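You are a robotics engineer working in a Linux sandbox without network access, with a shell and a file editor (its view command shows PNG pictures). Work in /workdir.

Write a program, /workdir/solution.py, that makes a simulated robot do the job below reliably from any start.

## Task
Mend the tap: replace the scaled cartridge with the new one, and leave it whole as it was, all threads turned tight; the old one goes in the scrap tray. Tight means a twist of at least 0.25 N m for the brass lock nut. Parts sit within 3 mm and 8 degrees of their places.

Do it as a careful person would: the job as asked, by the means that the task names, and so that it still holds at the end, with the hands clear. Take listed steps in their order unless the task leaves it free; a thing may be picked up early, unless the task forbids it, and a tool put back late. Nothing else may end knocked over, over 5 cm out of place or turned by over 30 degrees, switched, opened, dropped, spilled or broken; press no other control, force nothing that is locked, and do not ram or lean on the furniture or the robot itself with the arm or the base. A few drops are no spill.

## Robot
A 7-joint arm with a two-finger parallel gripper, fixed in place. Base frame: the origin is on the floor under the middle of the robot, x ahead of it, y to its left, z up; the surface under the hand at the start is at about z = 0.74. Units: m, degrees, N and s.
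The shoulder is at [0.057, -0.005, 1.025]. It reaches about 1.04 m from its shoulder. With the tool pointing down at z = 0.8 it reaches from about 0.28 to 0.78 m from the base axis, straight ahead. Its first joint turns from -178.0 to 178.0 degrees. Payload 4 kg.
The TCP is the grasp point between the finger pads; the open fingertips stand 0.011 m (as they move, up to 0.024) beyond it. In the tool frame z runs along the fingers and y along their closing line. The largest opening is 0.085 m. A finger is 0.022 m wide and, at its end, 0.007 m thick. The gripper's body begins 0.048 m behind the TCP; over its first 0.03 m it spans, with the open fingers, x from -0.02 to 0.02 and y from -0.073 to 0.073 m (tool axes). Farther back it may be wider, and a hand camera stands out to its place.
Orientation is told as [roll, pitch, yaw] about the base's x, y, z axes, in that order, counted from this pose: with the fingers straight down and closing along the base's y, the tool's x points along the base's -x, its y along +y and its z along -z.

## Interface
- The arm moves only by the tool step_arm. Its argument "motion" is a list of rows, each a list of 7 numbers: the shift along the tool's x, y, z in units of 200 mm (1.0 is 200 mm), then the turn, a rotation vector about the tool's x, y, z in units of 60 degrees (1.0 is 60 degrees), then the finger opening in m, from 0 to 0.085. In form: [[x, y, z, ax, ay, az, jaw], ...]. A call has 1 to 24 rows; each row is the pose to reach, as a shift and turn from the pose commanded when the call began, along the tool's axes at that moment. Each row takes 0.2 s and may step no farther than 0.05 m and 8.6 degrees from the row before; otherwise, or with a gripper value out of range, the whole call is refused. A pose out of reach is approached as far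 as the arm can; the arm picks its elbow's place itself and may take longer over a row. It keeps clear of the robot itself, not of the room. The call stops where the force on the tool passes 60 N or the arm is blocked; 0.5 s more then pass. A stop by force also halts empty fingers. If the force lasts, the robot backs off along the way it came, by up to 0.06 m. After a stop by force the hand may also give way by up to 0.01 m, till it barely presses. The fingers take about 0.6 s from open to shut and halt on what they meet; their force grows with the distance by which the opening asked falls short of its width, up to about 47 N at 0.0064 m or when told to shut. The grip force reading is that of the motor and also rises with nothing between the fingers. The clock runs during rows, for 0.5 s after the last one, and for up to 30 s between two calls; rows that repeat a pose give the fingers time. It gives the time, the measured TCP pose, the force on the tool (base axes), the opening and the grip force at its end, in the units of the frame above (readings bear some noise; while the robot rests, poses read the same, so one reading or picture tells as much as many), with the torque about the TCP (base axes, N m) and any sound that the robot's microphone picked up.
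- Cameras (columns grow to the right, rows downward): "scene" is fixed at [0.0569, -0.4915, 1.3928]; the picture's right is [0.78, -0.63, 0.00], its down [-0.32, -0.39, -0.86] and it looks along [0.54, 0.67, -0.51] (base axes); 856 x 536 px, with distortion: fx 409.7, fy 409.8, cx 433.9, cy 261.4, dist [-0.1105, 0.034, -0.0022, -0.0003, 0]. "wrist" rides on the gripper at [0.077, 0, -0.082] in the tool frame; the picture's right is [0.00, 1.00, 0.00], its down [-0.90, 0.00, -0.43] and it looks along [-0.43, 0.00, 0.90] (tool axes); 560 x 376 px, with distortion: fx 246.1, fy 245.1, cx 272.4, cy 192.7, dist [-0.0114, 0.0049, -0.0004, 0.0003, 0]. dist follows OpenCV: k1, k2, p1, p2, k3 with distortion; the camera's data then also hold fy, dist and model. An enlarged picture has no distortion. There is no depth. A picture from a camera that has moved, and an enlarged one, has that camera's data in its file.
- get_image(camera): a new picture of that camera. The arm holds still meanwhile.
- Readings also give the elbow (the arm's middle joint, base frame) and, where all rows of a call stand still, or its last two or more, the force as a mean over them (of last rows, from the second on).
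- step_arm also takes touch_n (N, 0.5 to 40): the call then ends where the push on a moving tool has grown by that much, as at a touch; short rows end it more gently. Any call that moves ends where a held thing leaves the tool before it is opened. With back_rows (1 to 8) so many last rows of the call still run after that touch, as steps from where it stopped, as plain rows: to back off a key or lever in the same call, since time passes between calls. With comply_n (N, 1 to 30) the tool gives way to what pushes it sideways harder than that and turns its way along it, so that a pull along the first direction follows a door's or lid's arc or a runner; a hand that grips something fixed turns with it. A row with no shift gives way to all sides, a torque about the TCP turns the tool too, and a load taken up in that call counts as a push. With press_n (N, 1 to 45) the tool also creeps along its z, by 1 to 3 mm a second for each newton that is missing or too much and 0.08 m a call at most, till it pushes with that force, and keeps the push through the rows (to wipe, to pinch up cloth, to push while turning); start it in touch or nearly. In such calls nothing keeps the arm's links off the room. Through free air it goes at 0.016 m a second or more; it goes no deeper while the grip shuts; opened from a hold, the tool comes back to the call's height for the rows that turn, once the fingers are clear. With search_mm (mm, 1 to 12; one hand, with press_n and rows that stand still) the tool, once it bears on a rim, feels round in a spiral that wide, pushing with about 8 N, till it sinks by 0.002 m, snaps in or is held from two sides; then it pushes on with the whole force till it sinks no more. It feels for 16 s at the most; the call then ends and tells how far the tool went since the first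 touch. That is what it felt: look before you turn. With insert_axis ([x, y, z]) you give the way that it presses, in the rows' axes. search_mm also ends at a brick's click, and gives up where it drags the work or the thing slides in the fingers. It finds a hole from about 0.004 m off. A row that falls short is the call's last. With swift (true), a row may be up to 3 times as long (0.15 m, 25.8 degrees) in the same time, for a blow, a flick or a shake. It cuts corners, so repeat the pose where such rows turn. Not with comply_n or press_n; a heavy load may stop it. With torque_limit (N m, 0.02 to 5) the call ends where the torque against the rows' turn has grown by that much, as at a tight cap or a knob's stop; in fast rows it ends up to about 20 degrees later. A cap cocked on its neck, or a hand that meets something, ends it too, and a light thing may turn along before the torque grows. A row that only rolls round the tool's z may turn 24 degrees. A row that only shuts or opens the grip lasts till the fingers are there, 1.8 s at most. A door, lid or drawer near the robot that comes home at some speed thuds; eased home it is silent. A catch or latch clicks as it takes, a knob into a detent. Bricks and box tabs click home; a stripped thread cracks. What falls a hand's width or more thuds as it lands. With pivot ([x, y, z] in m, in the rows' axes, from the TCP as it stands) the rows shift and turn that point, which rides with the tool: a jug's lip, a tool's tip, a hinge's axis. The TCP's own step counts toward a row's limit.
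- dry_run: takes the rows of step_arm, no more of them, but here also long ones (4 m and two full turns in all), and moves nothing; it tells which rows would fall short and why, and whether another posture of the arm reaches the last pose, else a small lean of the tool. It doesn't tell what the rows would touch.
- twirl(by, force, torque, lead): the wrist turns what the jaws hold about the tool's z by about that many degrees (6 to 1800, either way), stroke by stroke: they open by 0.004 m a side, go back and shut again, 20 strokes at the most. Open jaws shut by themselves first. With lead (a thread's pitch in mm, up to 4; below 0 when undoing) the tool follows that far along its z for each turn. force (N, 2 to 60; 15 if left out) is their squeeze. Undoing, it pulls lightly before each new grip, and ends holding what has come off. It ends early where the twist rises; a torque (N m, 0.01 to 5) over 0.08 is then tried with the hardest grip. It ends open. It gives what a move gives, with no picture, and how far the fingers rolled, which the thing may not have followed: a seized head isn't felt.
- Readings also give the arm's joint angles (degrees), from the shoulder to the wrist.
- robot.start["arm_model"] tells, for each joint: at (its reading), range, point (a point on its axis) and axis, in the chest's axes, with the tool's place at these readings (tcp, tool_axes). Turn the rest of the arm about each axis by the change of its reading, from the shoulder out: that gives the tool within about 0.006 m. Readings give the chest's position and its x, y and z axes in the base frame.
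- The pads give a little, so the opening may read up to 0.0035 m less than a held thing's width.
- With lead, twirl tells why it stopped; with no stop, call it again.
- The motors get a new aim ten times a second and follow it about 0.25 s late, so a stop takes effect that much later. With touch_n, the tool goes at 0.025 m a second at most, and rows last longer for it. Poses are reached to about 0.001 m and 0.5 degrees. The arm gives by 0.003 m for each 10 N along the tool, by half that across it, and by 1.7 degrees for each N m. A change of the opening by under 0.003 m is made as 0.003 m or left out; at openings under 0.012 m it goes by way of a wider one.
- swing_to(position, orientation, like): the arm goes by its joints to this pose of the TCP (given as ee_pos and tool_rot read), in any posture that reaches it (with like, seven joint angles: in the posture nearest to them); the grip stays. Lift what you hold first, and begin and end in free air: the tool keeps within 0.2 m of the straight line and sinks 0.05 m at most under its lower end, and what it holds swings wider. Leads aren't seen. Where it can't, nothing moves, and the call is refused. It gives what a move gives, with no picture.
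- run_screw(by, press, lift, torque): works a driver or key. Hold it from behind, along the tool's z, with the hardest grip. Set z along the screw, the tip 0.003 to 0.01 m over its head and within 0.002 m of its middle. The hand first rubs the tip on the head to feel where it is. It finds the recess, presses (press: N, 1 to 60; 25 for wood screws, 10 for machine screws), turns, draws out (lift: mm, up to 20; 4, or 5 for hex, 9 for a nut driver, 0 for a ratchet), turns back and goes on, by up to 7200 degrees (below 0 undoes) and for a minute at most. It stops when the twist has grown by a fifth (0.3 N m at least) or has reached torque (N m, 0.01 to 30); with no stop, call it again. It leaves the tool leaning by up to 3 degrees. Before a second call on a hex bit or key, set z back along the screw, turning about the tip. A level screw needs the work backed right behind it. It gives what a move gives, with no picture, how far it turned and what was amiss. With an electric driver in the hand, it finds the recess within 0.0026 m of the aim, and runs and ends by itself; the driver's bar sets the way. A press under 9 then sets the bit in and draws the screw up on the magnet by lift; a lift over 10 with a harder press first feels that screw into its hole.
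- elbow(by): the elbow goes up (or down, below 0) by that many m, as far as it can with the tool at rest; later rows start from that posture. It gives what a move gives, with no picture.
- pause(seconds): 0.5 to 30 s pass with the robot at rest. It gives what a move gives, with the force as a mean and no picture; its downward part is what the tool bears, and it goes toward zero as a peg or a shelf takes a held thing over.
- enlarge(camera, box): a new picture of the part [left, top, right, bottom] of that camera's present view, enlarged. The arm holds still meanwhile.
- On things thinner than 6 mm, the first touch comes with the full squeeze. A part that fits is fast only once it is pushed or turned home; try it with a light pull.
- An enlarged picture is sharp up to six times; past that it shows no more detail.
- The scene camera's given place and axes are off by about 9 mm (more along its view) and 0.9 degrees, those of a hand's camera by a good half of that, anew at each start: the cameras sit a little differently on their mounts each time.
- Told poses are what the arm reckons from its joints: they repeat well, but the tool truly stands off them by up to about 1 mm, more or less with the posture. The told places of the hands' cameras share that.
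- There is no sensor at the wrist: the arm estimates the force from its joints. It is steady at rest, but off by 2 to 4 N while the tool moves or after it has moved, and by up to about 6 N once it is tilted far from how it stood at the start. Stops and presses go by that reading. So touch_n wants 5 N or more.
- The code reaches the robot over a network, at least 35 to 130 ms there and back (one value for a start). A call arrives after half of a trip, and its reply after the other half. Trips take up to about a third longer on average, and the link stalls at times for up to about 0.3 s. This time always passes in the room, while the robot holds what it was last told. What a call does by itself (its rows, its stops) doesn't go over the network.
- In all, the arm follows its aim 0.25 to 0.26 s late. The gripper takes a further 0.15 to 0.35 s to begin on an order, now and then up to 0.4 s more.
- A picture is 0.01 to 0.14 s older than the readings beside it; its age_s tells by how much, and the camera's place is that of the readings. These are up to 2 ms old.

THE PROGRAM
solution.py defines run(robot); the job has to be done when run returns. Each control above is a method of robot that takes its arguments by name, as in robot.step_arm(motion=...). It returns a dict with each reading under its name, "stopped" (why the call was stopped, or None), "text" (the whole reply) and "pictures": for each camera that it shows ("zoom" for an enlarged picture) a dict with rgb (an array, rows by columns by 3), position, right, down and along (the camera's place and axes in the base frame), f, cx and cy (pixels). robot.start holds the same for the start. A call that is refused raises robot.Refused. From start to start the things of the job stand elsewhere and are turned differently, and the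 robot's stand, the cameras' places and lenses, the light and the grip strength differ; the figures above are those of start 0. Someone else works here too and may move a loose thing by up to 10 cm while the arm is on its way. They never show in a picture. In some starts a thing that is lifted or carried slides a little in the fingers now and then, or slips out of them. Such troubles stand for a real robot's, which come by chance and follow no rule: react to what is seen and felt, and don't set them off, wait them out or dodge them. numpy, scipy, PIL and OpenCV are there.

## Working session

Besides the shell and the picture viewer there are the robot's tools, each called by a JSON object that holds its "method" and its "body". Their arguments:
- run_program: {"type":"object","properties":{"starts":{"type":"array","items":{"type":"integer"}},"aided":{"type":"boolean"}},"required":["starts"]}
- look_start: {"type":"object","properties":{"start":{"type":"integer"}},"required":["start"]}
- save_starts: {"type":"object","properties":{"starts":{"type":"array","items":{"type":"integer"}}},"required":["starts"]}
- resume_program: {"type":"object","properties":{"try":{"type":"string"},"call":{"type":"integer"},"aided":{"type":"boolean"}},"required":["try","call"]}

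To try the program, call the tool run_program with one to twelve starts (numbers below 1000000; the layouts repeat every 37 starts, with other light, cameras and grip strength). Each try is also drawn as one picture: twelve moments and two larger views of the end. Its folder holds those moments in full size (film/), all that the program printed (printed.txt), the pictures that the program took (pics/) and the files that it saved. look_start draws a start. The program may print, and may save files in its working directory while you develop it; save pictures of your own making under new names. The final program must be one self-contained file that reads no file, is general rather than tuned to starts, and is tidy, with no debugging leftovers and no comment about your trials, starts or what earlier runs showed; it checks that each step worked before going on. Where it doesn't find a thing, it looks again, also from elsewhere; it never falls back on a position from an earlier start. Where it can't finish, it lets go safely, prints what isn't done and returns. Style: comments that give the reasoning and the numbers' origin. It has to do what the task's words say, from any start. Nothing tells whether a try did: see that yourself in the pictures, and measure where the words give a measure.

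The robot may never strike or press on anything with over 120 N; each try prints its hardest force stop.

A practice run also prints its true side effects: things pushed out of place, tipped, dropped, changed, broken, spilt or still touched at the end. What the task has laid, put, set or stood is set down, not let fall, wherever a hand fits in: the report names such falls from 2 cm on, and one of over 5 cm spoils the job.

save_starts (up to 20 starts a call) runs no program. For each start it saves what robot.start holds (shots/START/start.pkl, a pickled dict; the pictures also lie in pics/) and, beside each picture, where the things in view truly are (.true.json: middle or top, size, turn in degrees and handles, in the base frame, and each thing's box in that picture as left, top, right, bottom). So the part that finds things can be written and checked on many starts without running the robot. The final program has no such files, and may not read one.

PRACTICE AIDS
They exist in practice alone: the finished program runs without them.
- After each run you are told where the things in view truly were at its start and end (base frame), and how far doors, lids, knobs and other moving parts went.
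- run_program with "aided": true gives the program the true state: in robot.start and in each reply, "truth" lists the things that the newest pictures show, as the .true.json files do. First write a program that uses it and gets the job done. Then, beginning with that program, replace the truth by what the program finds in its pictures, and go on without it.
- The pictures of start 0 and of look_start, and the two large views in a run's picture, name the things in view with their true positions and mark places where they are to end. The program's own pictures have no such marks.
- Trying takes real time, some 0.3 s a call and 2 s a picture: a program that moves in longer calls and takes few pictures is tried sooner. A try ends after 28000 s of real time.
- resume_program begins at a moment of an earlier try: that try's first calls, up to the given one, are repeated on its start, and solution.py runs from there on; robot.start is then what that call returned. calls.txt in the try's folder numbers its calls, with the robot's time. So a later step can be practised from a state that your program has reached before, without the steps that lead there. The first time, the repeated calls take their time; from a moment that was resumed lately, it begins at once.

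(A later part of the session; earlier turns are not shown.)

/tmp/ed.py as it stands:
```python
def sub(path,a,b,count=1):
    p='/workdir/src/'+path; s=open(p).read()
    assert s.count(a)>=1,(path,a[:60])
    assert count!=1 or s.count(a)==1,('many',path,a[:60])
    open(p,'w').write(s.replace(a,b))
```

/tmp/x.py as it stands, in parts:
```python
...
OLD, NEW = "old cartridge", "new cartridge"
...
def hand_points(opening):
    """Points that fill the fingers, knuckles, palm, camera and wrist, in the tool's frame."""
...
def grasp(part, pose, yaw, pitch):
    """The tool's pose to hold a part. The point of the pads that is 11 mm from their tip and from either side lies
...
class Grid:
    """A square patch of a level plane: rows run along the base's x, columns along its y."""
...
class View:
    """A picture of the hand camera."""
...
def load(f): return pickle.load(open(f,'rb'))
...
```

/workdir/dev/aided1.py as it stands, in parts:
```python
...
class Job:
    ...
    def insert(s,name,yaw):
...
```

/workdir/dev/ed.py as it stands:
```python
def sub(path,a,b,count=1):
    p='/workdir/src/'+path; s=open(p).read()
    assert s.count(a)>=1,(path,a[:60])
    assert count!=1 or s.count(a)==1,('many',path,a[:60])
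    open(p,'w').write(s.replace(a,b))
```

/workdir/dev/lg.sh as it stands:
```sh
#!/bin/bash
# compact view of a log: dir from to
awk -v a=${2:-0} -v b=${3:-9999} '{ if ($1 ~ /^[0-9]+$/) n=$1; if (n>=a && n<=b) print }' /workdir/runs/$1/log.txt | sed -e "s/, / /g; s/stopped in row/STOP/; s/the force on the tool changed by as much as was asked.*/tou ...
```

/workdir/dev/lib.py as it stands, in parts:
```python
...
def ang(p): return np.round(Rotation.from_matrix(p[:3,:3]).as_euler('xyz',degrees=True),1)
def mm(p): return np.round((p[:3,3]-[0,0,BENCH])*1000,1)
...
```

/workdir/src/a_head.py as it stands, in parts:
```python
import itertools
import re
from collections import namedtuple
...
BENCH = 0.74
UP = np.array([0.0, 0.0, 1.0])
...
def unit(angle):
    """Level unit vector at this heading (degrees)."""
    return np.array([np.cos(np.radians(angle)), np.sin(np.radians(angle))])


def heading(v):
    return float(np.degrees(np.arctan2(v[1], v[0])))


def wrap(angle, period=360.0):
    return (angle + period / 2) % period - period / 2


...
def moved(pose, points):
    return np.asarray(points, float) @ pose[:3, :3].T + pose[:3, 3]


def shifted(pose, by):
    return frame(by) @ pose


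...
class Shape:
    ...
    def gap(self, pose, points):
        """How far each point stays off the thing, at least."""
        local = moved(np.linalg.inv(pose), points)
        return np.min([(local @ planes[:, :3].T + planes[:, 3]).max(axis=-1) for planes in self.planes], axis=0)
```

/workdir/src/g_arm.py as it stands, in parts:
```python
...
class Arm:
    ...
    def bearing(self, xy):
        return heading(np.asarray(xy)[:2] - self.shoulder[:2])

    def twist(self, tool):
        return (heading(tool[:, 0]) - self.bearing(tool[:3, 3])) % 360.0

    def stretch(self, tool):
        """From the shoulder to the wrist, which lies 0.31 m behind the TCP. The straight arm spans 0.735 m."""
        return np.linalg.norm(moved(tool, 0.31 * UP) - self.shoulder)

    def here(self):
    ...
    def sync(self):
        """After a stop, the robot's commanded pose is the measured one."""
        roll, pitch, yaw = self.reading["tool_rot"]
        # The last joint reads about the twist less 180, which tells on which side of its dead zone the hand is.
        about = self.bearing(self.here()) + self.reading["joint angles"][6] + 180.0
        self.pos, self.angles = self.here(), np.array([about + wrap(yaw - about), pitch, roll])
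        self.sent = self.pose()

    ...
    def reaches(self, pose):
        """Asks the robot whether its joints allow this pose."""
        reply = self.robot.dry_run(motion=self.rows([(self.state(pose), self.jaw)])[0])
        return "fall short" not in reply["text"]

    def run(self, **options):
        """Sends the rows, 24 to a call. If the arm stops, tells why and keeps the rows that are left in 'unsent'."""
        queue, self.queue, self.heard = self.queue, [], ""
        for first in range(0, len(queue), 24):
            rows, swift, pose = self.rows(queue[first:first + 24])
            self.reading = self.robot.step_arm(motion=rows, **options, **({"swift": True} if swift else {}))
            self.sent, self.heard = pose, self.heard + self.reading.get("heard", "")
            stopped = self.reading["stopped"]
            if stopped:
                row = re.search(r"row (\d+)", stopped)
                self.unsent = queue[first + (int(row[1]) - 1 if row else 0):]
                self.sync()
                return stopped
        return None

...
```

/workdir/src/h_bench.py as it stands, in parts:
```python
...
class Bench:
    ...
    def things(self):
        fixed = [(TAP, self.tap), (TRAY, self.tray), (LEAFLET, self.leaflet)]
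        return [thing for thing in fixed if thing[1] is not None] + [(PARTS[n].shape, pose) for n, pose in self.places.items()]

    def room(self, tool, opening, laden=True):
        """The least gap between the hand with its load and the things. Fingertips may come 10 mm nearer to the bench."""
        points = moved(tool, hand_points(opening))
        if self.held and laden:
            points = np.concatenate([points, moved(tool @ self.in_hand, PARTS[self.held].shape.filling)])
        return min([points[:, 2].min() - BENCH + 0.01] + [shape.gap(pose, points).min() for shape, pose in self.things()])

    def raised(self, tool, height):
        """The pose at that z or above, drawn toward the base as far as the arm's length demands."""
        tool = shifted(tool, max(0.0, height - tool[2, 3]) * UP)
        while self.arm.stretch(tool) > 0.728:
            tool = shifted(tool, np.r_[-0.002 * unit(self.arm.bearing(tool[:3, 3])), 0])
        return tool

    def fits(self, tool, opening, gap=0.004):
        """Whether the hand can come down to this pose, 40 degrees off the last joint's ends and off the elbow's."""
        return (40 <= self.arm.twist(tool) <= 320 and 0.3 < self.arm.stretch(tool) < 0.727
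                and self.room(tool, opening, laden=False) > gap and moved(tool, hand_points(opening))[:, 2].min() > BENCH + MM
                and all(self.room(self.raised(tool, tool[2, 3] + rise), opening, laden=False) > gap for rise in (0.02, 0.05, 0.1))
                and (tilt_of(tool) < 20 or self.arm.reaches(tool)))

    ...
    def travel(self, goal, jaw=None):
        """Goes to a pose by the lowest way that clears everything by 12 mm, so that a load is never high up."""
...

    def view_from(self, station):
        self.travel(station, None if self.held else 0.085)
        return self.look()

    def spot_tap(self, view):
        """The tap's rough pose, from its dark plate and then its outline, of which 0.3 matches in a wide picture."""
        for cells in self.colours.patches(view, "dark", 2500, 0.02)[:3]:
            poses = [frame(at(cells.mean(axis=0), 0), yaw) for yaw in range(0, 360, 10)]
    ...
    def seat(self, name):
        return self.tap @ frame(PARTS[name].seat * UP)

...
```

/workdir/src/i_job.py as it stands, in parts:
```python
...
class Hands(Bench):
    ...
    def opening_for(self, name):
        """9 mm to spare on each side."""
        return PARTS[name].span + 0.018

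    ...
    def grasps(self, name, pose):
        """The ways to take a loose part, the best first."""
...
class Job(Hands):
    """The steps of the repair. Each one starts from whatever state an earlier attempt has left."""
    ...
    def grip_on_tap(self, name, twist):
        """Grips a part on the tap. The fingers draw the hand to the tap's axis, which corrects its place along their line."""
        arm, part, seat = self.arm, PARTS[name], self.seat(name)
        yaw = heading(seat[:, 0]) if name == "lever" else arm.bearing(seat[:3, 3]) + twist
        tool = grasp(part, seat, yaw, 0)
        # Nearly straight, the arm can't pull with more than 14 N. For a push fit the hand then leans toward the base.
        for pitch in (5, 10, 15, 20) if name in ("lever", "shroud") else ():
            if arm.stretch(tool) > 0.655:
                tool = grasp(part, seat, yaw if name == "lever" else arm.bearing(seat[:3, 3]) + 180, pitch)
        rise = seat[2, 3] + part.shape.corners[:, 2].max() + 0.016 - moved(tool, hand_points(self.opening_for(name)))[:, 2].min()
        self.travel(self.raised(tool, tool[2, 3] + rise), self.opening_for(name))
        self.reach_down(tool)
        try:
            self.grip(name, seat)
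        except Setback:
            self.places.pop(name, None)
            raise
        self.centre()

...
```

```bash
cd /workdir && dev/lg.sh 017_start57 12 62 165 | grep -v "fit TRAY\| find \| rise "; echo; echo 55; dev/lg.sh 017_start55 15 32 165 | grep -v "fit TRAY\| find \| rise "; dev/lg.sh 017_start55 84 104 165 | grep -v "fit TRAY\| find \| rise "
```

```text
12 grip_on_tap t19.7 n4 [650.7 100.5 204.8] [-0.2 0.1 -179.8] F [-0.59 1.66 1.25] Tz -0.15 op 60.4 0 q7 17  
13 reach_down t22.1 n5 [650.2 100.3 165.2] [-0.2 0.1 -179.8] F [-2.0 0 3.5] Tz -0.13 op 60.4 0 q7 19 {'touch_n': 7} 
14 grip_on_tap t23.9 n2 [650.2 100.6 165.3] [-0.2 0.1 -179.9] F [-2.04 0.23 3.36] Tz -0.11 op 41.9 52 q7 18  
15 strain t25.7 n6 [650.3 100.6 165.4] [-0.1 -0.1 -179.8] F [1.83 0.26 -15.25] Tz -0.15 op 41.9 51 q7 18  
16 strain t27.3 n5 [650.4 100.7 165.5] [0.1 -0.7 -179.9] F [6.54 1.28 -23.46] Tz -0.16 op 41.9 52 q7 18  
17 strain t28.9 n5 [653.4 100.1 204.2] [-0.1 0.5 -179.9] F [0.01 -0.21 1.52] Tz -0.23 op 0 42 q7 17  ['heard: pop' 'STOP 5: the held thing left the tool; the command
18 strain t29.9 n2 [653.4 100.1 204.1] [-0.1 0.5 -179.8] F [1.42 -0.47 8.83] Tz -0.21 op 0 42 q7 17  
>>> Setback: the lever slipped out of the fingers.
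29 grip_on_tap t43.5 n4 [650.1 100.6 204.3] [0 0.1 -179.9] F [-0.04 -0.36 1.62] Tz -0.09 op 60.1 0 q7 16  
30 reach_down t45.9 n5 [649.8 100.7 164.9] [0 0.1 -179.9] F [1.0 -0.1 0.6] Tz -0.07 op 60.1 0 q7 18 {'touch_n': 7} 
31 grip_on_tap t48.1 n2 [649.9 100.8 165.0] [0 0.1 -179.9] F [1.18 -0.13 0.68] Tz -0.08 op 41.6 52 q7 18  
32 strain t49.9 n6 [649.7 100.8 175.9] [0 0.2 -179.9] F [0.31 0.54 -0.51] Tz -0.1 op 41.6 52 q7 17  
33 lift_clear t51.1 n3 [650.2 100.8 188.0] [0 0.2 -179.9] F [0.5 1.3 -0.4] Tz -0.15 op 41.6 52 q7 16  
   note regard [0.319] [-14.6 2.2 2.2] [0 40.0 0]
  T mixer lever [0.618 0.107 0.892] -96.0 tilt 65 [0.83 0.953]
35 dry every row is in reach
36 touch_down t54.6 n15 [565.6 194.9 210.3] [0 -29.2 178.5] F [-0.3 -1.2 2.3] Tz -0.26 op 20.5 2 q7 -16  ['out of reach approached as far as the arm can: row 6 (row 
37 touch_down t55.6 n2 [565.6 194.7 210.4] [-0.2 -29.2 178.6] F [-0.48 -1.25 2.56] Tz -0.25 op 0 40 q7 -16  
>>> Setback: the lever slipped out of the fingers.
47 hover t68.9 n6 [432.6 252.1 100.5] [0.2 0.4 -146.2] F [0.3 1.63 0.5] Tz -0.09 op 85.1 0 q7 -9  
   fit LEVER 0.58 [475.4 318.7 6.6] [0 17.0 -57.9] 522
=== done take_off lever True tap [650.0 100.7 0]
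49 grip_on_tap t72.5 n9 [650.7 100.3 131.8] [-0.3 0.1 99.6] F [-0.57 0.6 0.38] Tz -0.23 op 73.3 0 q7 -79  
50 reach_down t74.4 n6 [651.2 100.3 107.6] [-0.3 0.1 99.7] F [-0.3 1.5 1.3] Tz -0.06 op 73.3 0 q7 -79 {'touch_n': 7} ['STOP 4: touch
>>> Setback: the fingers met something on the way down.
52 grip_on_tap t76.8 n3 [649.3 100.4 168.0] [-0.4 0.1 99.7] F [0.66 -0.42 2.3] Tz -0.1 op 73.3 0 q7 -80  
53 reach_down t79.2 n6 [649.2 100.7 126.7] [-0.4 0.1 99.7] F [0 0.8 2.5] Tz -0.04 op 73.3 0 q7 -79 {'touch_n': 7} 
54 grip_on_tap t81.1 n2 [649.9 100.5 127.2] [-0.5 0 99.7] F [0.12 0.56 2.49] Tz -0.04 op 55.1 52 q7 -79  
55 strain t82.9 n6 [649.7 100.5 137.8] [-0.5 0 99.7] F [-0.04 0.62 1.15] Tz -0.02 op 55.1 52 q7 -79  ['heard: pop']
56 lift_clear t84.6 n6 [649.3 100.5 186.0] [-0.4 0 99.7] F [-1.2 0.5 0.9] Tz -0.1 op 55.1 51 q7 -80  
   note regard [0.6641] [0.1 0.4 0.7] [-0.2 0 0]
  T dome shroud [0.649 0.1 0.92] -90.0 tilt 0 [0.904 0.936]
58 touch_down t88.5 n15 [488.6 -17.1 55.9] [-0.2 -0.2 87.5] F [1.44 1.54 0.83] Tz -0.03 op 55.1 51 q7 -70  
59 touch_down t91.0 n8 [488.7 -17.0 21.1] [-0.2 -0.2 87.5] F [0 1.2 1.3] Tz -0.11 op 55.1 51 q7 -68 {'touch_n': 6} ['STOP 7: touch
60 park t92.5 n2 [489.4 -16.8 21.2] [-0.2 -0.2 87.5] F [0 1.56 1.0] Tz -0.19 op 72.9 0 q7 -68  
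=== done take_off shroud True tap [649.9 100.7 0]
62 grip_on_tap t96.4 n8 [650.7 101.9 157.6] [0 0.1 44.8] F [-0.53 2.26 2.25] Tz -0.06 op 66.0 0 q7 -120  

55
15 strain t25.3 n6 [599.4 -50.0 175.9] [-0.2 0 179.9] F [-1.46 1.43 1.11] Tz 0.02 op 41.9 48 q7 -25  ['heard: pop']
16 lift_clear t26.4 n3 [599.9 -50.5 187.8] [-0.2 0 179.9] F [0.1 0.9 -0.6] Tz 0.09 op 41.9 47 q7 -25  
   note regard [0.5703] [1.6 0.1 -1.6] [0 0.3 0]
  T mixer lever [0.563 -0.051 0.92] -90.0 tilt 0 [0.904 0.936]
18 touch_down t29.0 n16 [592.4 -246.6 193.5] [0 -0.1 155.6] F [-1.0 0.3 -0.8] Tz -0.01 op 30.7 0 q7 -24  ['STOP 9: the held thing left the tool; the commanded pose i
19 touch_down t29.9 n2 [592.4 -246.5 193.5] [0.2 -0.1 155.6] F [0.38 0.07 -0.43] Tz -0.03 op 0 34 q7 -24  
>>> Setback: the lever slipped out of the fingers.
29 hover t42.8 n6 [629.0 -203.3 139.0] [-0.2 0 160.3] F [-0.39 -0.41 -0.27] Tz 0.13 op 85.1 0 q7 -25  
   fit LEVER 0.68 [690.5 -216.1 27.1] [180.0 -2.0 -64.0] 317
31 hover t45.4 n3 [633.7 -223.6 139.3] [-0.2 0 158.8] F [-0.05 0.91 0.2] Tz 0.11 op 85.1 0 q7 -23  
   fit LEVER 0.71 [690.5 -216.0 27.1] [180.0 -2.0 -63.7] 379
=== done take_off lever True tap [600.0 -50.0 0]
85 reach_down t162.0 n5 [394.0 -228.3 60.0] [-0.3 0.2 176.1] F [0.1 0.5 0.2] Tz 0.17 op 54.5 0 q7 22 {'touch_n': 7} 
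86 pick t163.3 n2 [394.1 -228.3 60.2] [-0.3 0.2 176.1] F [-0.37 0.33 0.47] Tz 0.2 op 23.8 48 q7 22  
   note regard [0.4209] [-0.1 -0.8 -1.2] [0.5 -0.7 0]
  T new cartridge [0.395 -0.229 0.805] 50.0 tilt 0 [0.77 0.841]
89 put_on t168.1 n21 [483.0 -151.4 195.8] [-0.3 0 115.9] F [-0.9 0.6 0.3] Tz -0.02 op 0 38 q7 -30  ['heard: thud' 'STOP 11: the held thing left the tool; the command
90 put_on t169.1 n2 [483.0 -151.4 195.6] [-0.3 0 116.0] F [-1.8 0.4 -0.06] Tz 0 op 0 38 q7 -30  
>>> Setback: the new cartridge slipped out of the fingers.
100 hover t180.8 n5 [401.2 -98.7 139.2] [0 0.2 163.9] F [-0.64 0.65 -0.82] Tz -0.01 op 85.1 0 q7 0  
   fit CARTRIDGE 0.53 [465.0 -145.5 20.6] [-67.9 90.0 0] 312
>>> Setback: the hand has no room to take the new cartridge.
103 hover t183.8 n3 [395.8 -111.4 139.8] [-0.1 0 161.6] F [-0.64 0.88 -1.05] Tz 0.27 op 85.1 0 q7 1  
   fit CARTRIDGE 0.51 [465.0 -145.8 20.6] [-67.9 90.0 0] 279
>>> Setback: the hand has no room to take the new cartridge.
```

```bash
cd /workdir && grep -h "out of reach" runs/017_*/log.txt | sed 's/ F \[.*q7/ q7/' | cut -c1-330 | head -4; grep -c "out of reach" runs/01[67]_*/log.txt; dev/lg.sh 017_start57 35 47 130 | grep -v "fit TRAY"; python3 - <<'EOF'
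import pickle,glob
for r,ns in (('017_start24',(11,124,126,131)),('017_start57',(34,40,48))):
    for n in ns:
        d=pickle.load(open(glob.glob(f'/workdir/runs/{r}/p{n:03d}_*')[0],'rb'))['reading']; print(r,n,d['ee_pos'],d['joint angles'],d['elbow'])
d=pickle.load(open('/workdir/shots/0/start.pkl','rb')); print(d['arm_model'])
EOF
```

```text
127 touch_down t264.2 n6 [634.6 234.5 163.9] [0.4, 0.2, -157.9] q7 -33  ['out of reach, approached as far as the arm can: row 2 (row 2: joint 1 at its end (1 is at the shoulder); short', 'stops so far: 7']
147 touch_down t288.8 n6 [635.1 233.1 166.4] [0.0, 0.0, -158.0] q7 -33  ['out of reach, approached as far as the arm can: row 2 (row 2: joint 1 at its end (1 is at the shoulder); short', 'stops so far: 7']
167 touch_down t313.5 n6 [636.1 233.0 164.4] [0.0, 0.0, -158.4] q7 -33  ['out of reach, approached as far as the arm can: row 2 (row 2: joint 1 at its end (1 is at the shoulder); short', 'stops so far: 7']
187 touch_down t338.5 n6 [637.0 232.8 164.5] [-0.1, 0.0, -158.1] q7 -32  ['out of reach, approached as far as the arm can: row 2 (row 2: joint 1 at its end (1 is at the shoulder); short', 'stops so far: 7']
runs/016_start0/log.txt:0
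runs/016_start24/log.txt:0
runs/016_start4/log.txt:0
runs/017_start24/log.txt:8
runs/017_start48/log.txt:0
runs/017_start55/log.txt:0
runs/017_start57/log.txt:2
runs/017_start58/log.txt:0
runs/017_start6/log.txt:0
runs/017_start65/log.txt:0
runs/017_start69/log.txt:0
35 dry every row is in reach
36 touch_down t54.6 n15 [565.6 194.9 210.3] [0 -29.2 178.5] F [-0.3 -1.2 2.3] Tz -0.26 op 20.5 2 q7 -16  ['out of reach approached
37 touch_down t55.6 n2 [565.6 194.7 210.4] [-0.2 -29.2 178.6] F [-0.48 -1.25 2.56] Tz -0.25 op 0 40 q7 -16  
>>> Setback: the lever slipped out of the fingers.
38 rise t56.9 n3 [566.3 194.7 223.8] [0 -28.6 178.5] F [-0.8 -0.7 2.7] Tz -0.27 op 0 40 q7 -23  ['out of reach approached as far a
39 find t59.0 n7 [476.4 256.1 362.3] [0.6 15.5 -148.6] F [-0.12 2.27 0.96] Tz -0.14 op 85.1 0 q7 -5  
41 find t60.7 n5 [541.6 80.4 363.1] [0.1 28.7 -170.4] F [-0.37 -0.99 1.98] Tz -0.08 op 85.1 0 q7 -1  
43 find t62.5 n5 [536.4 -106.5 362.2] [-0.1 15.4 167.5] F [-0.23 1.52 1.61] Tz -0.25 op 85.1 0 q7 1  
45 find t64.4 n6 [572.0 99.5 231.9] [0.1 0.7 179.7] F [1.92 0.05 1.31] Tz -0.2 op 85.1 0 q7 -13  
47 hover t68.9 n6 [432.6 252.1 100.5] [0.2 0.4 -146.2] F [0.3 1.63 0.5] Tz -0.09 op 85.1 0 q7 -9  
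   fit LEVER 0.58 [475.4 318.7 6.6] [0 17.0 -57.9] 522
=== done take_off lever True tap [650.0 100.7 0]
017_start24 11 [0.6747, -0.0013, 1.0089] [164.2, -48.9, 140.7, 46.0, 28.4, 91.9, -11.8] [0.3672, -0.0701, 1.3039]
017_start24 124 [0.7487, 0.0024, 0.9321] [169.7, -66.4, 127.6, 25.2, 47.3, 96.8, -99.6] [0.44, -0.053, 1.198]
017_start24 126 [0.607, 0.2243, 0.9283] [173.5, -60.0, 108.0, 64.5, 55.4, 88.7, -30.5] [0.4201, -0.0268, 1.241]
017_start24 131 [0.6341, 0.2349, 0.9047] [175.5, -71.6, 91.6, 58.7, 73.8, 98.2, -32.9] [0.457, -0.0191, 1.1629]
017_start57 34 [0.6502, 0.1008, 0.928] [33.9, 53.3, 59.1, 62.9, -43.8, 84.4, 16.3] [0.348, 0.1829, 1.2719]
017_start57 40 [0.4764, 0.2561, 1.1023] [18.3, 13.9, -18.0, 82.9, 6.3, 68.5, -5.4] [0.1562, 0.026, 1.4339]
017_start57 48 [0.4326, 0.2521, 0.8405] [25.8, 34.0, -12.2, 102.7, 10.1, 43.9, -9.4] [0.2729, 0.0971, 1.374]
{'at': [-31.12, 13.62, 13.1, 70.26, -3.07, 96.45, -136.45], 'range': [[-175.0, 175.0], [-126.0, 126.0], [-175.0, 175.0], [2.0, 145.0], [-175.0, 175.0], [-117.0, 117.0], [-175.0, 175.0]], 'point': [[0.06, 0.0, -0.1284], [0.0572, -0.0046, 0.0], [0.0963, -0.0357, 0.2045], [0.1431, -0.0567, 0.4086], [0.2977, -0.1947, 0.4317], [0.3742, -0.2671, 0.4436], [0.3743, -0.2669, 0.2761]], 'axis': [[0.0, 0.0, 1.0], [0.5168, 0.8561, 0.0], [-0.2016, 0.1217, -0.9719], [0.692, 0.7199, -0.0534], [-0.7205, 0.6843, -0.1124], [0.6886, 0.7251, -0.0001], [0.0001, 0.0001, 1.0]], 'slides': [False, False, False, False, False, False, False], 'tcp': [0.3743, -0.267, 0.1341], 'tool_axes': [[-1.0, -0.0005, 0.0001], [-0.0005, 1.0, -0.0001], [-0.0001, -0.0001, -1.0]]}
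```

```bash
cd /workdir && python3 - <<'EOF'
import pickle,glob
for k in range(37):
    d=pickle.load(open(f'shots/{k}/start.pkl','rb')); print(k,[round(x) for x in d['joint angles']],d['ee_pos'][:2],end=' | ' if k%2==0 else '\n')
print()
for f in sorted(glob.glob('runs/01[67]_*/p00[02]_*')):
    d=pickle.load(open(f,'rb'))['reading']; print(f[5:21],[round(x) for x in d['joint angles']],end=' | ' if 'p000' in f else '\n')
EOF
```

```text
0 [-31, 14, 13, 70, -3, 96, -136] [0.3743, -0.2667] | 1 [1, 17, 34, 80, -10, 86, -147] [0.4543, -0.1701]
2 [6, 7, 39, 78, -5, 96, -147] [0.3832, -0.1668] | 3 [37, 14, -2, 76, 1, 90, 140] [0.379, 0.2613]
4 [-102, 12, 22, 76, -4, 93, -57] [-0.1321, -0.353] | 5 [-134, -33, -85, 92, -33, 91, -131] [0.4274, -0.0536]
6 [-37, 24, -68, 79, 22, 91, 151] [0.4564, 0.0532] | 7 [-46, 2, 2, 88, 0, 90, -133] [0.2877, -0.2425]
8 [18, 1, -1, 79, 0, 100, 161] [0.3611, 0.1044] | 9 [1, 1, 21, 78, 0, 101, -160] [0.3611, -0.1039]
10 [18, 1, -1, 78, 0, 100, 161] [0.3613, 0.1063] | 11 [118, -23, 73, 82, 23, 104, 139] [0.3705, 0.0663]
12 [56, 11, 0, 82, 0, 87, 124] [0.281, 0.3244] | 13 [-1, 1, 34, 79, -1, 100, -146] [0.3332, -0.1742]
14 [-8, 0, 8, 86, 0, 94, -163] [0.3649, -0.0893] | 15 [126, -39, 80, 83, 39, 102, 141] [0.4551, -0.003]
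16 [-30, 22, -66, 76, 20, 94, 147] [0.4498, 0.0907] | 17 [-16, 14, 29, 78, -7, 90, -136] [0.3872, -0.2477]
18 [-6, 1, 9, 80, 0, 99, -165] [0.3672, -0.0803] | 19 [44, 14, 1, 70, 0, 96, 137] [0.36, 0.2857]
20 [114, -24, 72, 87, 23, 100, 141] [0.3724, 0.0495] | 21 [-77, 10, 30, 79, -5, 92, -74] [-0.0104, -0.3756]
22 [111, -26, 71, 88, 25, 100, 143] [0.3757, 0.0296] | 23 [0, 11, 32, 79, -6, 91, -150] [0.417, -0.1594]
24 [119, -24, 72, 80, 24, 106, 139] [0.3712, 0.0623] | 25 [109, -33, 67, 92, 31, 100, 140] [0.3763, -0.0073]
26 [1, 27, -37, 66, 16, 92, 146] [0.5004, 0.1786] | 27 [-22, 1, 5, 85, 0, 94, -153] [0.3474, -0.1441]
28 [-29, 3, 28, 80, -2, 97, -124] [0.2588, -0.273] | 29 [110, -32, 68, 92, 30, 100, 140] [0.3759, 0.0007]
30 [111, -26, 71, 89, 25, 100, 142] [0.3746, 0.0304] | 31 [49, 33, 97, 80, -34, 102, -139] [0.459, -0.0293]
32 [49, 3, -2, 84, 0, 93, 129] [0.2704, 0.2611] | 33 [12, 12, 34, 84, -7, 86, -158] [0.4461, -0.0957]
34 [2, 1, 16, 78, 0, 101, -166] [0.3689, -0.0722] | 35 [-21, 13, 18, 68, -4, 100, -142] [0.4007, -0.2253]
36 [-8, 30, -46, 64, 21, 94, 148] [0.526, 0.1367] | 
016_start0/p000_ [-31, 14, 13, 70, -3, 96, -136] | 016_start0/p002_ [-55, 28, -29, 56, 13, 99, -99]
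016_start24/p000 [119, -24, 72, 80, 24, 106, 139] | 016_start24/p002 [162, -32, 123, 58, 27, 101, 73]
016_start4/p000_ [-102, 12, 22, 76, -4, 93, -57] | 016_start4/p002_ [-104, 26, 28, 58, -12, 99, -81]
017_start24/p000 [119, -24, 72, 80, 24, 106, 139] | 017_start24/p002 [162, -32, 123, 58, 27, 102, 73]
017_start48/p000 [-40, 23, -65, 82, 21, 88, 156] | 017_start48/p002 [9, 25, 10, 57, -4, 98, 93]
017_start55/p000 [6, 10, 36, 74, -6, 98, -151] | 017_start55/p002 [-32, 26, -19, 56, 8, 98, -96]
017_start57/p000 [16, 27, -27, 64, 12, 91, 140] | 017_start57/p002 [42, 25, 21, 57, -9, 98, 97]
017_start58/p000 [-76, 9, 27, 77, -4, 94, -78] | 017_start58/p002 [-82, 26, 30, 58, -13, 99, -80]
017_start6/p000_ [-37, 24, -68, 79, 22, 91, 151] | 017_start6/p002_ [10, 25, 4, 57, -2, 98, 92]
017_start65/p000 [109, -22, 73, 82, 22, 104, 148] | 017_start65/p002 [155, -32, 124, 58, 26, 101, 74]
017_start69/p000 [-28, 23, 20, 70, -8, 89, -132] | 017_start69/p002 [-52, 27, -22, 56, 10, 99, -97]
```

```bash
cd /workdir && python3 - <<'EOF'
import sys; sys.path.insert(0,'/workdir/dev')
from ed import sub
sub('g_arm.py','''    def stretch(self, tool):
        """From the shoulder to the wrist, which lies 0.31 m behind the TCP. The straight arm spans 0.735 m."""
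        return np.linalg.norm(moved(tool, 0.31 * UP) - self.shoulder)
''','''    def too_far(self, tool):
        """Whether the arm, with its elbow up, would come within 7 mm of straight or 5 degrees of the wrist's limit
        of 117. The lengths are those of the arm's model: upper arm, forearm, and from the wrist to the TCP."""
        upper, fore, hand = 0.421, 0.314, 0.31
        line = moved(tool, hand * UP) - self.shoulder
        span = np.linalg.norm(line)
        at_wrist = np.degrees(np.arccos(np.clip((span ** 2 + fore ** 2 - upper ** 2) / (2 * span * fore), -1, 1)))
        outward, rising = unit(heading((np.hypot(*line[:2]), line[2])) - at_wrist)
        forearm = np.r_[outward * unit(heading(line)), rising]
        return span > upper + fore - 0.007 or forearm @ tool[:3, 2] > -np.cos(np.radians(112))
''')
sub('g_arm.py','''        return "fall short" not in reply["text"]
''','''        return "fall short" not in reply["text"]

    def unwind(self, tool):
        """Swings to a pose in free air with the elbow up. With its shoulder turned aside, as it may start, the first
        joint would run into its end later."""
        state = self.state(tool)
        like = [self.bearing(state[:3]), 25, 0, 57, 0, 98, self.twist(tool) - 180]
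        self.reading = self.robot.swing_to(position=state[:3].tolist(), orientation=[state[5], state[4], wrap(state[3])], like=like)
        self.sync()
''')
sub('g_arm.py','''            stopped = self.reading["stopped"]
            if stopped:
''','''            stopped = self.reading["stopped"] or ("out of reach" if "out of reach" in self.reading["text"] else None)
            if stopped:
''')
sub('h_bench.py','''        while self.arm.stretch(tool) > 0.728:
            tool = shifted(tool, np.r_[-0.002 * unit(self.arm.bearing(tool[:3, 3])), 0])
''','''        inward = np.r_[-0.002 * unit(self.arm.bearing(tool[:3, 3])), 0]
        for _ in range(150):
            if self.arm.too_far(tool):
                tool = shifted(tool, inward)
''')
sub('h_bench.py','''40 degrees off the last joint's ends and off the elbow's."""
        return (40 <= self.arm.twist(tool) <= 320 and 0.3 < self.arm.stretch(tool) < 0.727
''','''40 degrees off the last joint's ends."""
        return (40 <= self.arm.twist(tool) <= 320 and not self.arm.too_far(tool)
''')
sub('h_bench.py','''    def view_from(self, station):
        self.travel(station, None if self.held else 0.085)
''','''    def view_from(self, station):
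        arm = self.arm
        self.travel(station, None if self.held else 0.085)
        if not self.held and abs(wrap(arm.reading["joint angles"][0] - arm.bearing(arm.pos))) > 45:
            with contextlib.suppress(self.robot.Refused):
                arm.unwind(station)
''')
sub('a_head.py','import itertools\n','import contextlib\nimport itertools\n')
sub('i_job.py','''        # Nearly straight, the arm can't pull with more than 14 N. For a push fit the hand then leans toward the base.
        for pitch in (5, 10, 15, 20) if name in ("lever", "shroud") else ():
            if arm.stretch(tool) > 0.655:
                tool = grasp(part, seat, yaw if name == "lever" else arm.bearing(seat[:3, 3]) + 180, pitch)
''','''        # Far out the shoulder has little to spare: at 0.69 m it pulls with 14 N, where a push fit may need 25. Leaning
        # the hand toward the base takes weight off it; 3 degrees for each cm beyond 0.56 m keeps the pull above that.
        lean = min(40.0, 300 * (np.linalg.norm(seat[:2, 3] - arm.shoulder[:2]) - 0.56))
        if name in ("lever", "shroud") and lean > 0:
            tool = grasp(part, seat, yaw if name == "lever" else arm.bearing(seat[:3, 3]) + 180, lean)
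''')
EOF
cat >> dev/lib.py <<'EOF'
class FakeRobot:
    Refused=RuntimeError
    def __init__(s,st): s.start=st
    def dry_run(s,**k): return {'text':'every row is in reach'}
def offline(folder,n):
    st=load(f'runs/{folder}/state_survey.pkl'); job=Job(FakeRobot(dict(st['start'],pictures={'wrist':st['first']})))
    job.camera.error=st['err']; job.colours.wood=st['wood']; job.stations=st['stations']; job.leaflet=st['leaflet']
    job.at_start=[View(p,job.camera,o) for p,o in st['at_start']]
    g=Grid((0,0),0.7,st['grid'][1]); g=Grid(st['grid'][0]-g.corner,0.7,g.cell); job.inland=(g,st['inland'])
    job.__dict__.update(load(f'runs/{folder}/state_{n:03d}.pkl')); return job
EOF
cat > dev/t_g.py <<'EOF'
J=offline('017_start55',120); pose=J.places[NEW]; print({k:mm(v) for k,v in J.places.items()},ang(pose))
op=J.opening_for(NEW)
for t in J.grasps(NEW,pose):
    pts=moved(t,hand_points(op)); print(mm(t),ang(t),'tw',round(J.arm.twist(t)),'far',J.arm.too_far(t),'low',round((pts[:,2].min()-BENCH)*1000,1),[round(s.gap(p,pts).min()*1000,1) for s,p in J.things()],[round(J.room(J.raised(t,t[2,3]+r),op,False)*1000,1) for r in(.02,.05,.1)])
EOF
dev/x.sh dev/t_g.py
```

```text
{'lever': array([ 690.5, -216. ,   27.1]), 'shroud': array([ 558.4, -245.6,   -0.4]), 'nut': array([454.5,  89.9,  -0.2]), 'old cartridge': array([662.4, 191.6,   4. ]), 'new cartridge': array([ 465.8, -145.9,   20.6])} [-71.1  90.    0. ]
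[486.6 -85.2  27.5] [ 0.  55.  71.1] tw 82 far False low 7.7 [np.float64(-7.3), np.float64(62.1), np.float64(185.8), np.float64(162.4), np.float64(109.8), np.float64(50.7), np.float64(77.9), np.float64(10.2)] [np.float64(-7.8), np.float64(-2.4), np.float64(15.0)]
[485.6 -88.   30.4] [   0.   -35.  -108.9] tw 263 far False low 8.7 [np.float64(-7.3), np.float64(70.5), np.float64(196.9), np.float64(153.4), np.float64(108.9), np.float64(41.0), np.float64(107.6), np.float64(9.7)] [np.float64(-6.7), np.float64(8.9), np.float64(19.5)]
[486.7 -84.9  26.2] [ 0.  62.  71.1] tw 82 far False low 7.7 [np.float64(-7.5), np.float64(47.3), np.float64(182.2), np.float64(165.2), np.float64(110.0), np.float64(38.7), np.float64(56.5), np.float64(10.5)] [np.float64(-7.6), np.float64(-2.5), np.float64(9.5)]
[485.9 -87.1  29.8] [   0.   -40.  -108.9] tw 263 far False low 8.3 [np.float64(-7.5), np.float64(58.8), np.float64(194.1), np.float64(155.3), np.float64(109.1), np.float64(38.8), np.float64(101.1), np.float64(9.8)] [np.float64(-7.5), np.float64(4.6), np.float64(19.8)]
[486.4 -85.7  28.3] [-0.  50.  71.1] tw 82 far False low 7.8 [np.float64(-7.6), np.float64(69.2), np.float64(188.5), np.float64(160.1), np.float64(109.6), np.float64(53.6), np.float64(91.8), np.float64(10.1)] [np.float64(-7.7), np.float64(0.1), np.float64(20.3)]
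[485.1 -89.6  31.2] [   0.   -28.  -108.9] tw 263 far False low 9.4 [np.float64(-7.7), np.float64(81.8), np.float64(200.8), np.float64(151.0), np.float64(108.5), np.float64(45.6), np.float64(118.5), np.float64(9.7)] [np.float64(-1.2), np.float64(13.4), np.float64(19.7)]<sys>:0: UserWarning: Gimbal lock detected. Setting third angle to zero since it is not possible to uniquely determine all angles.
```

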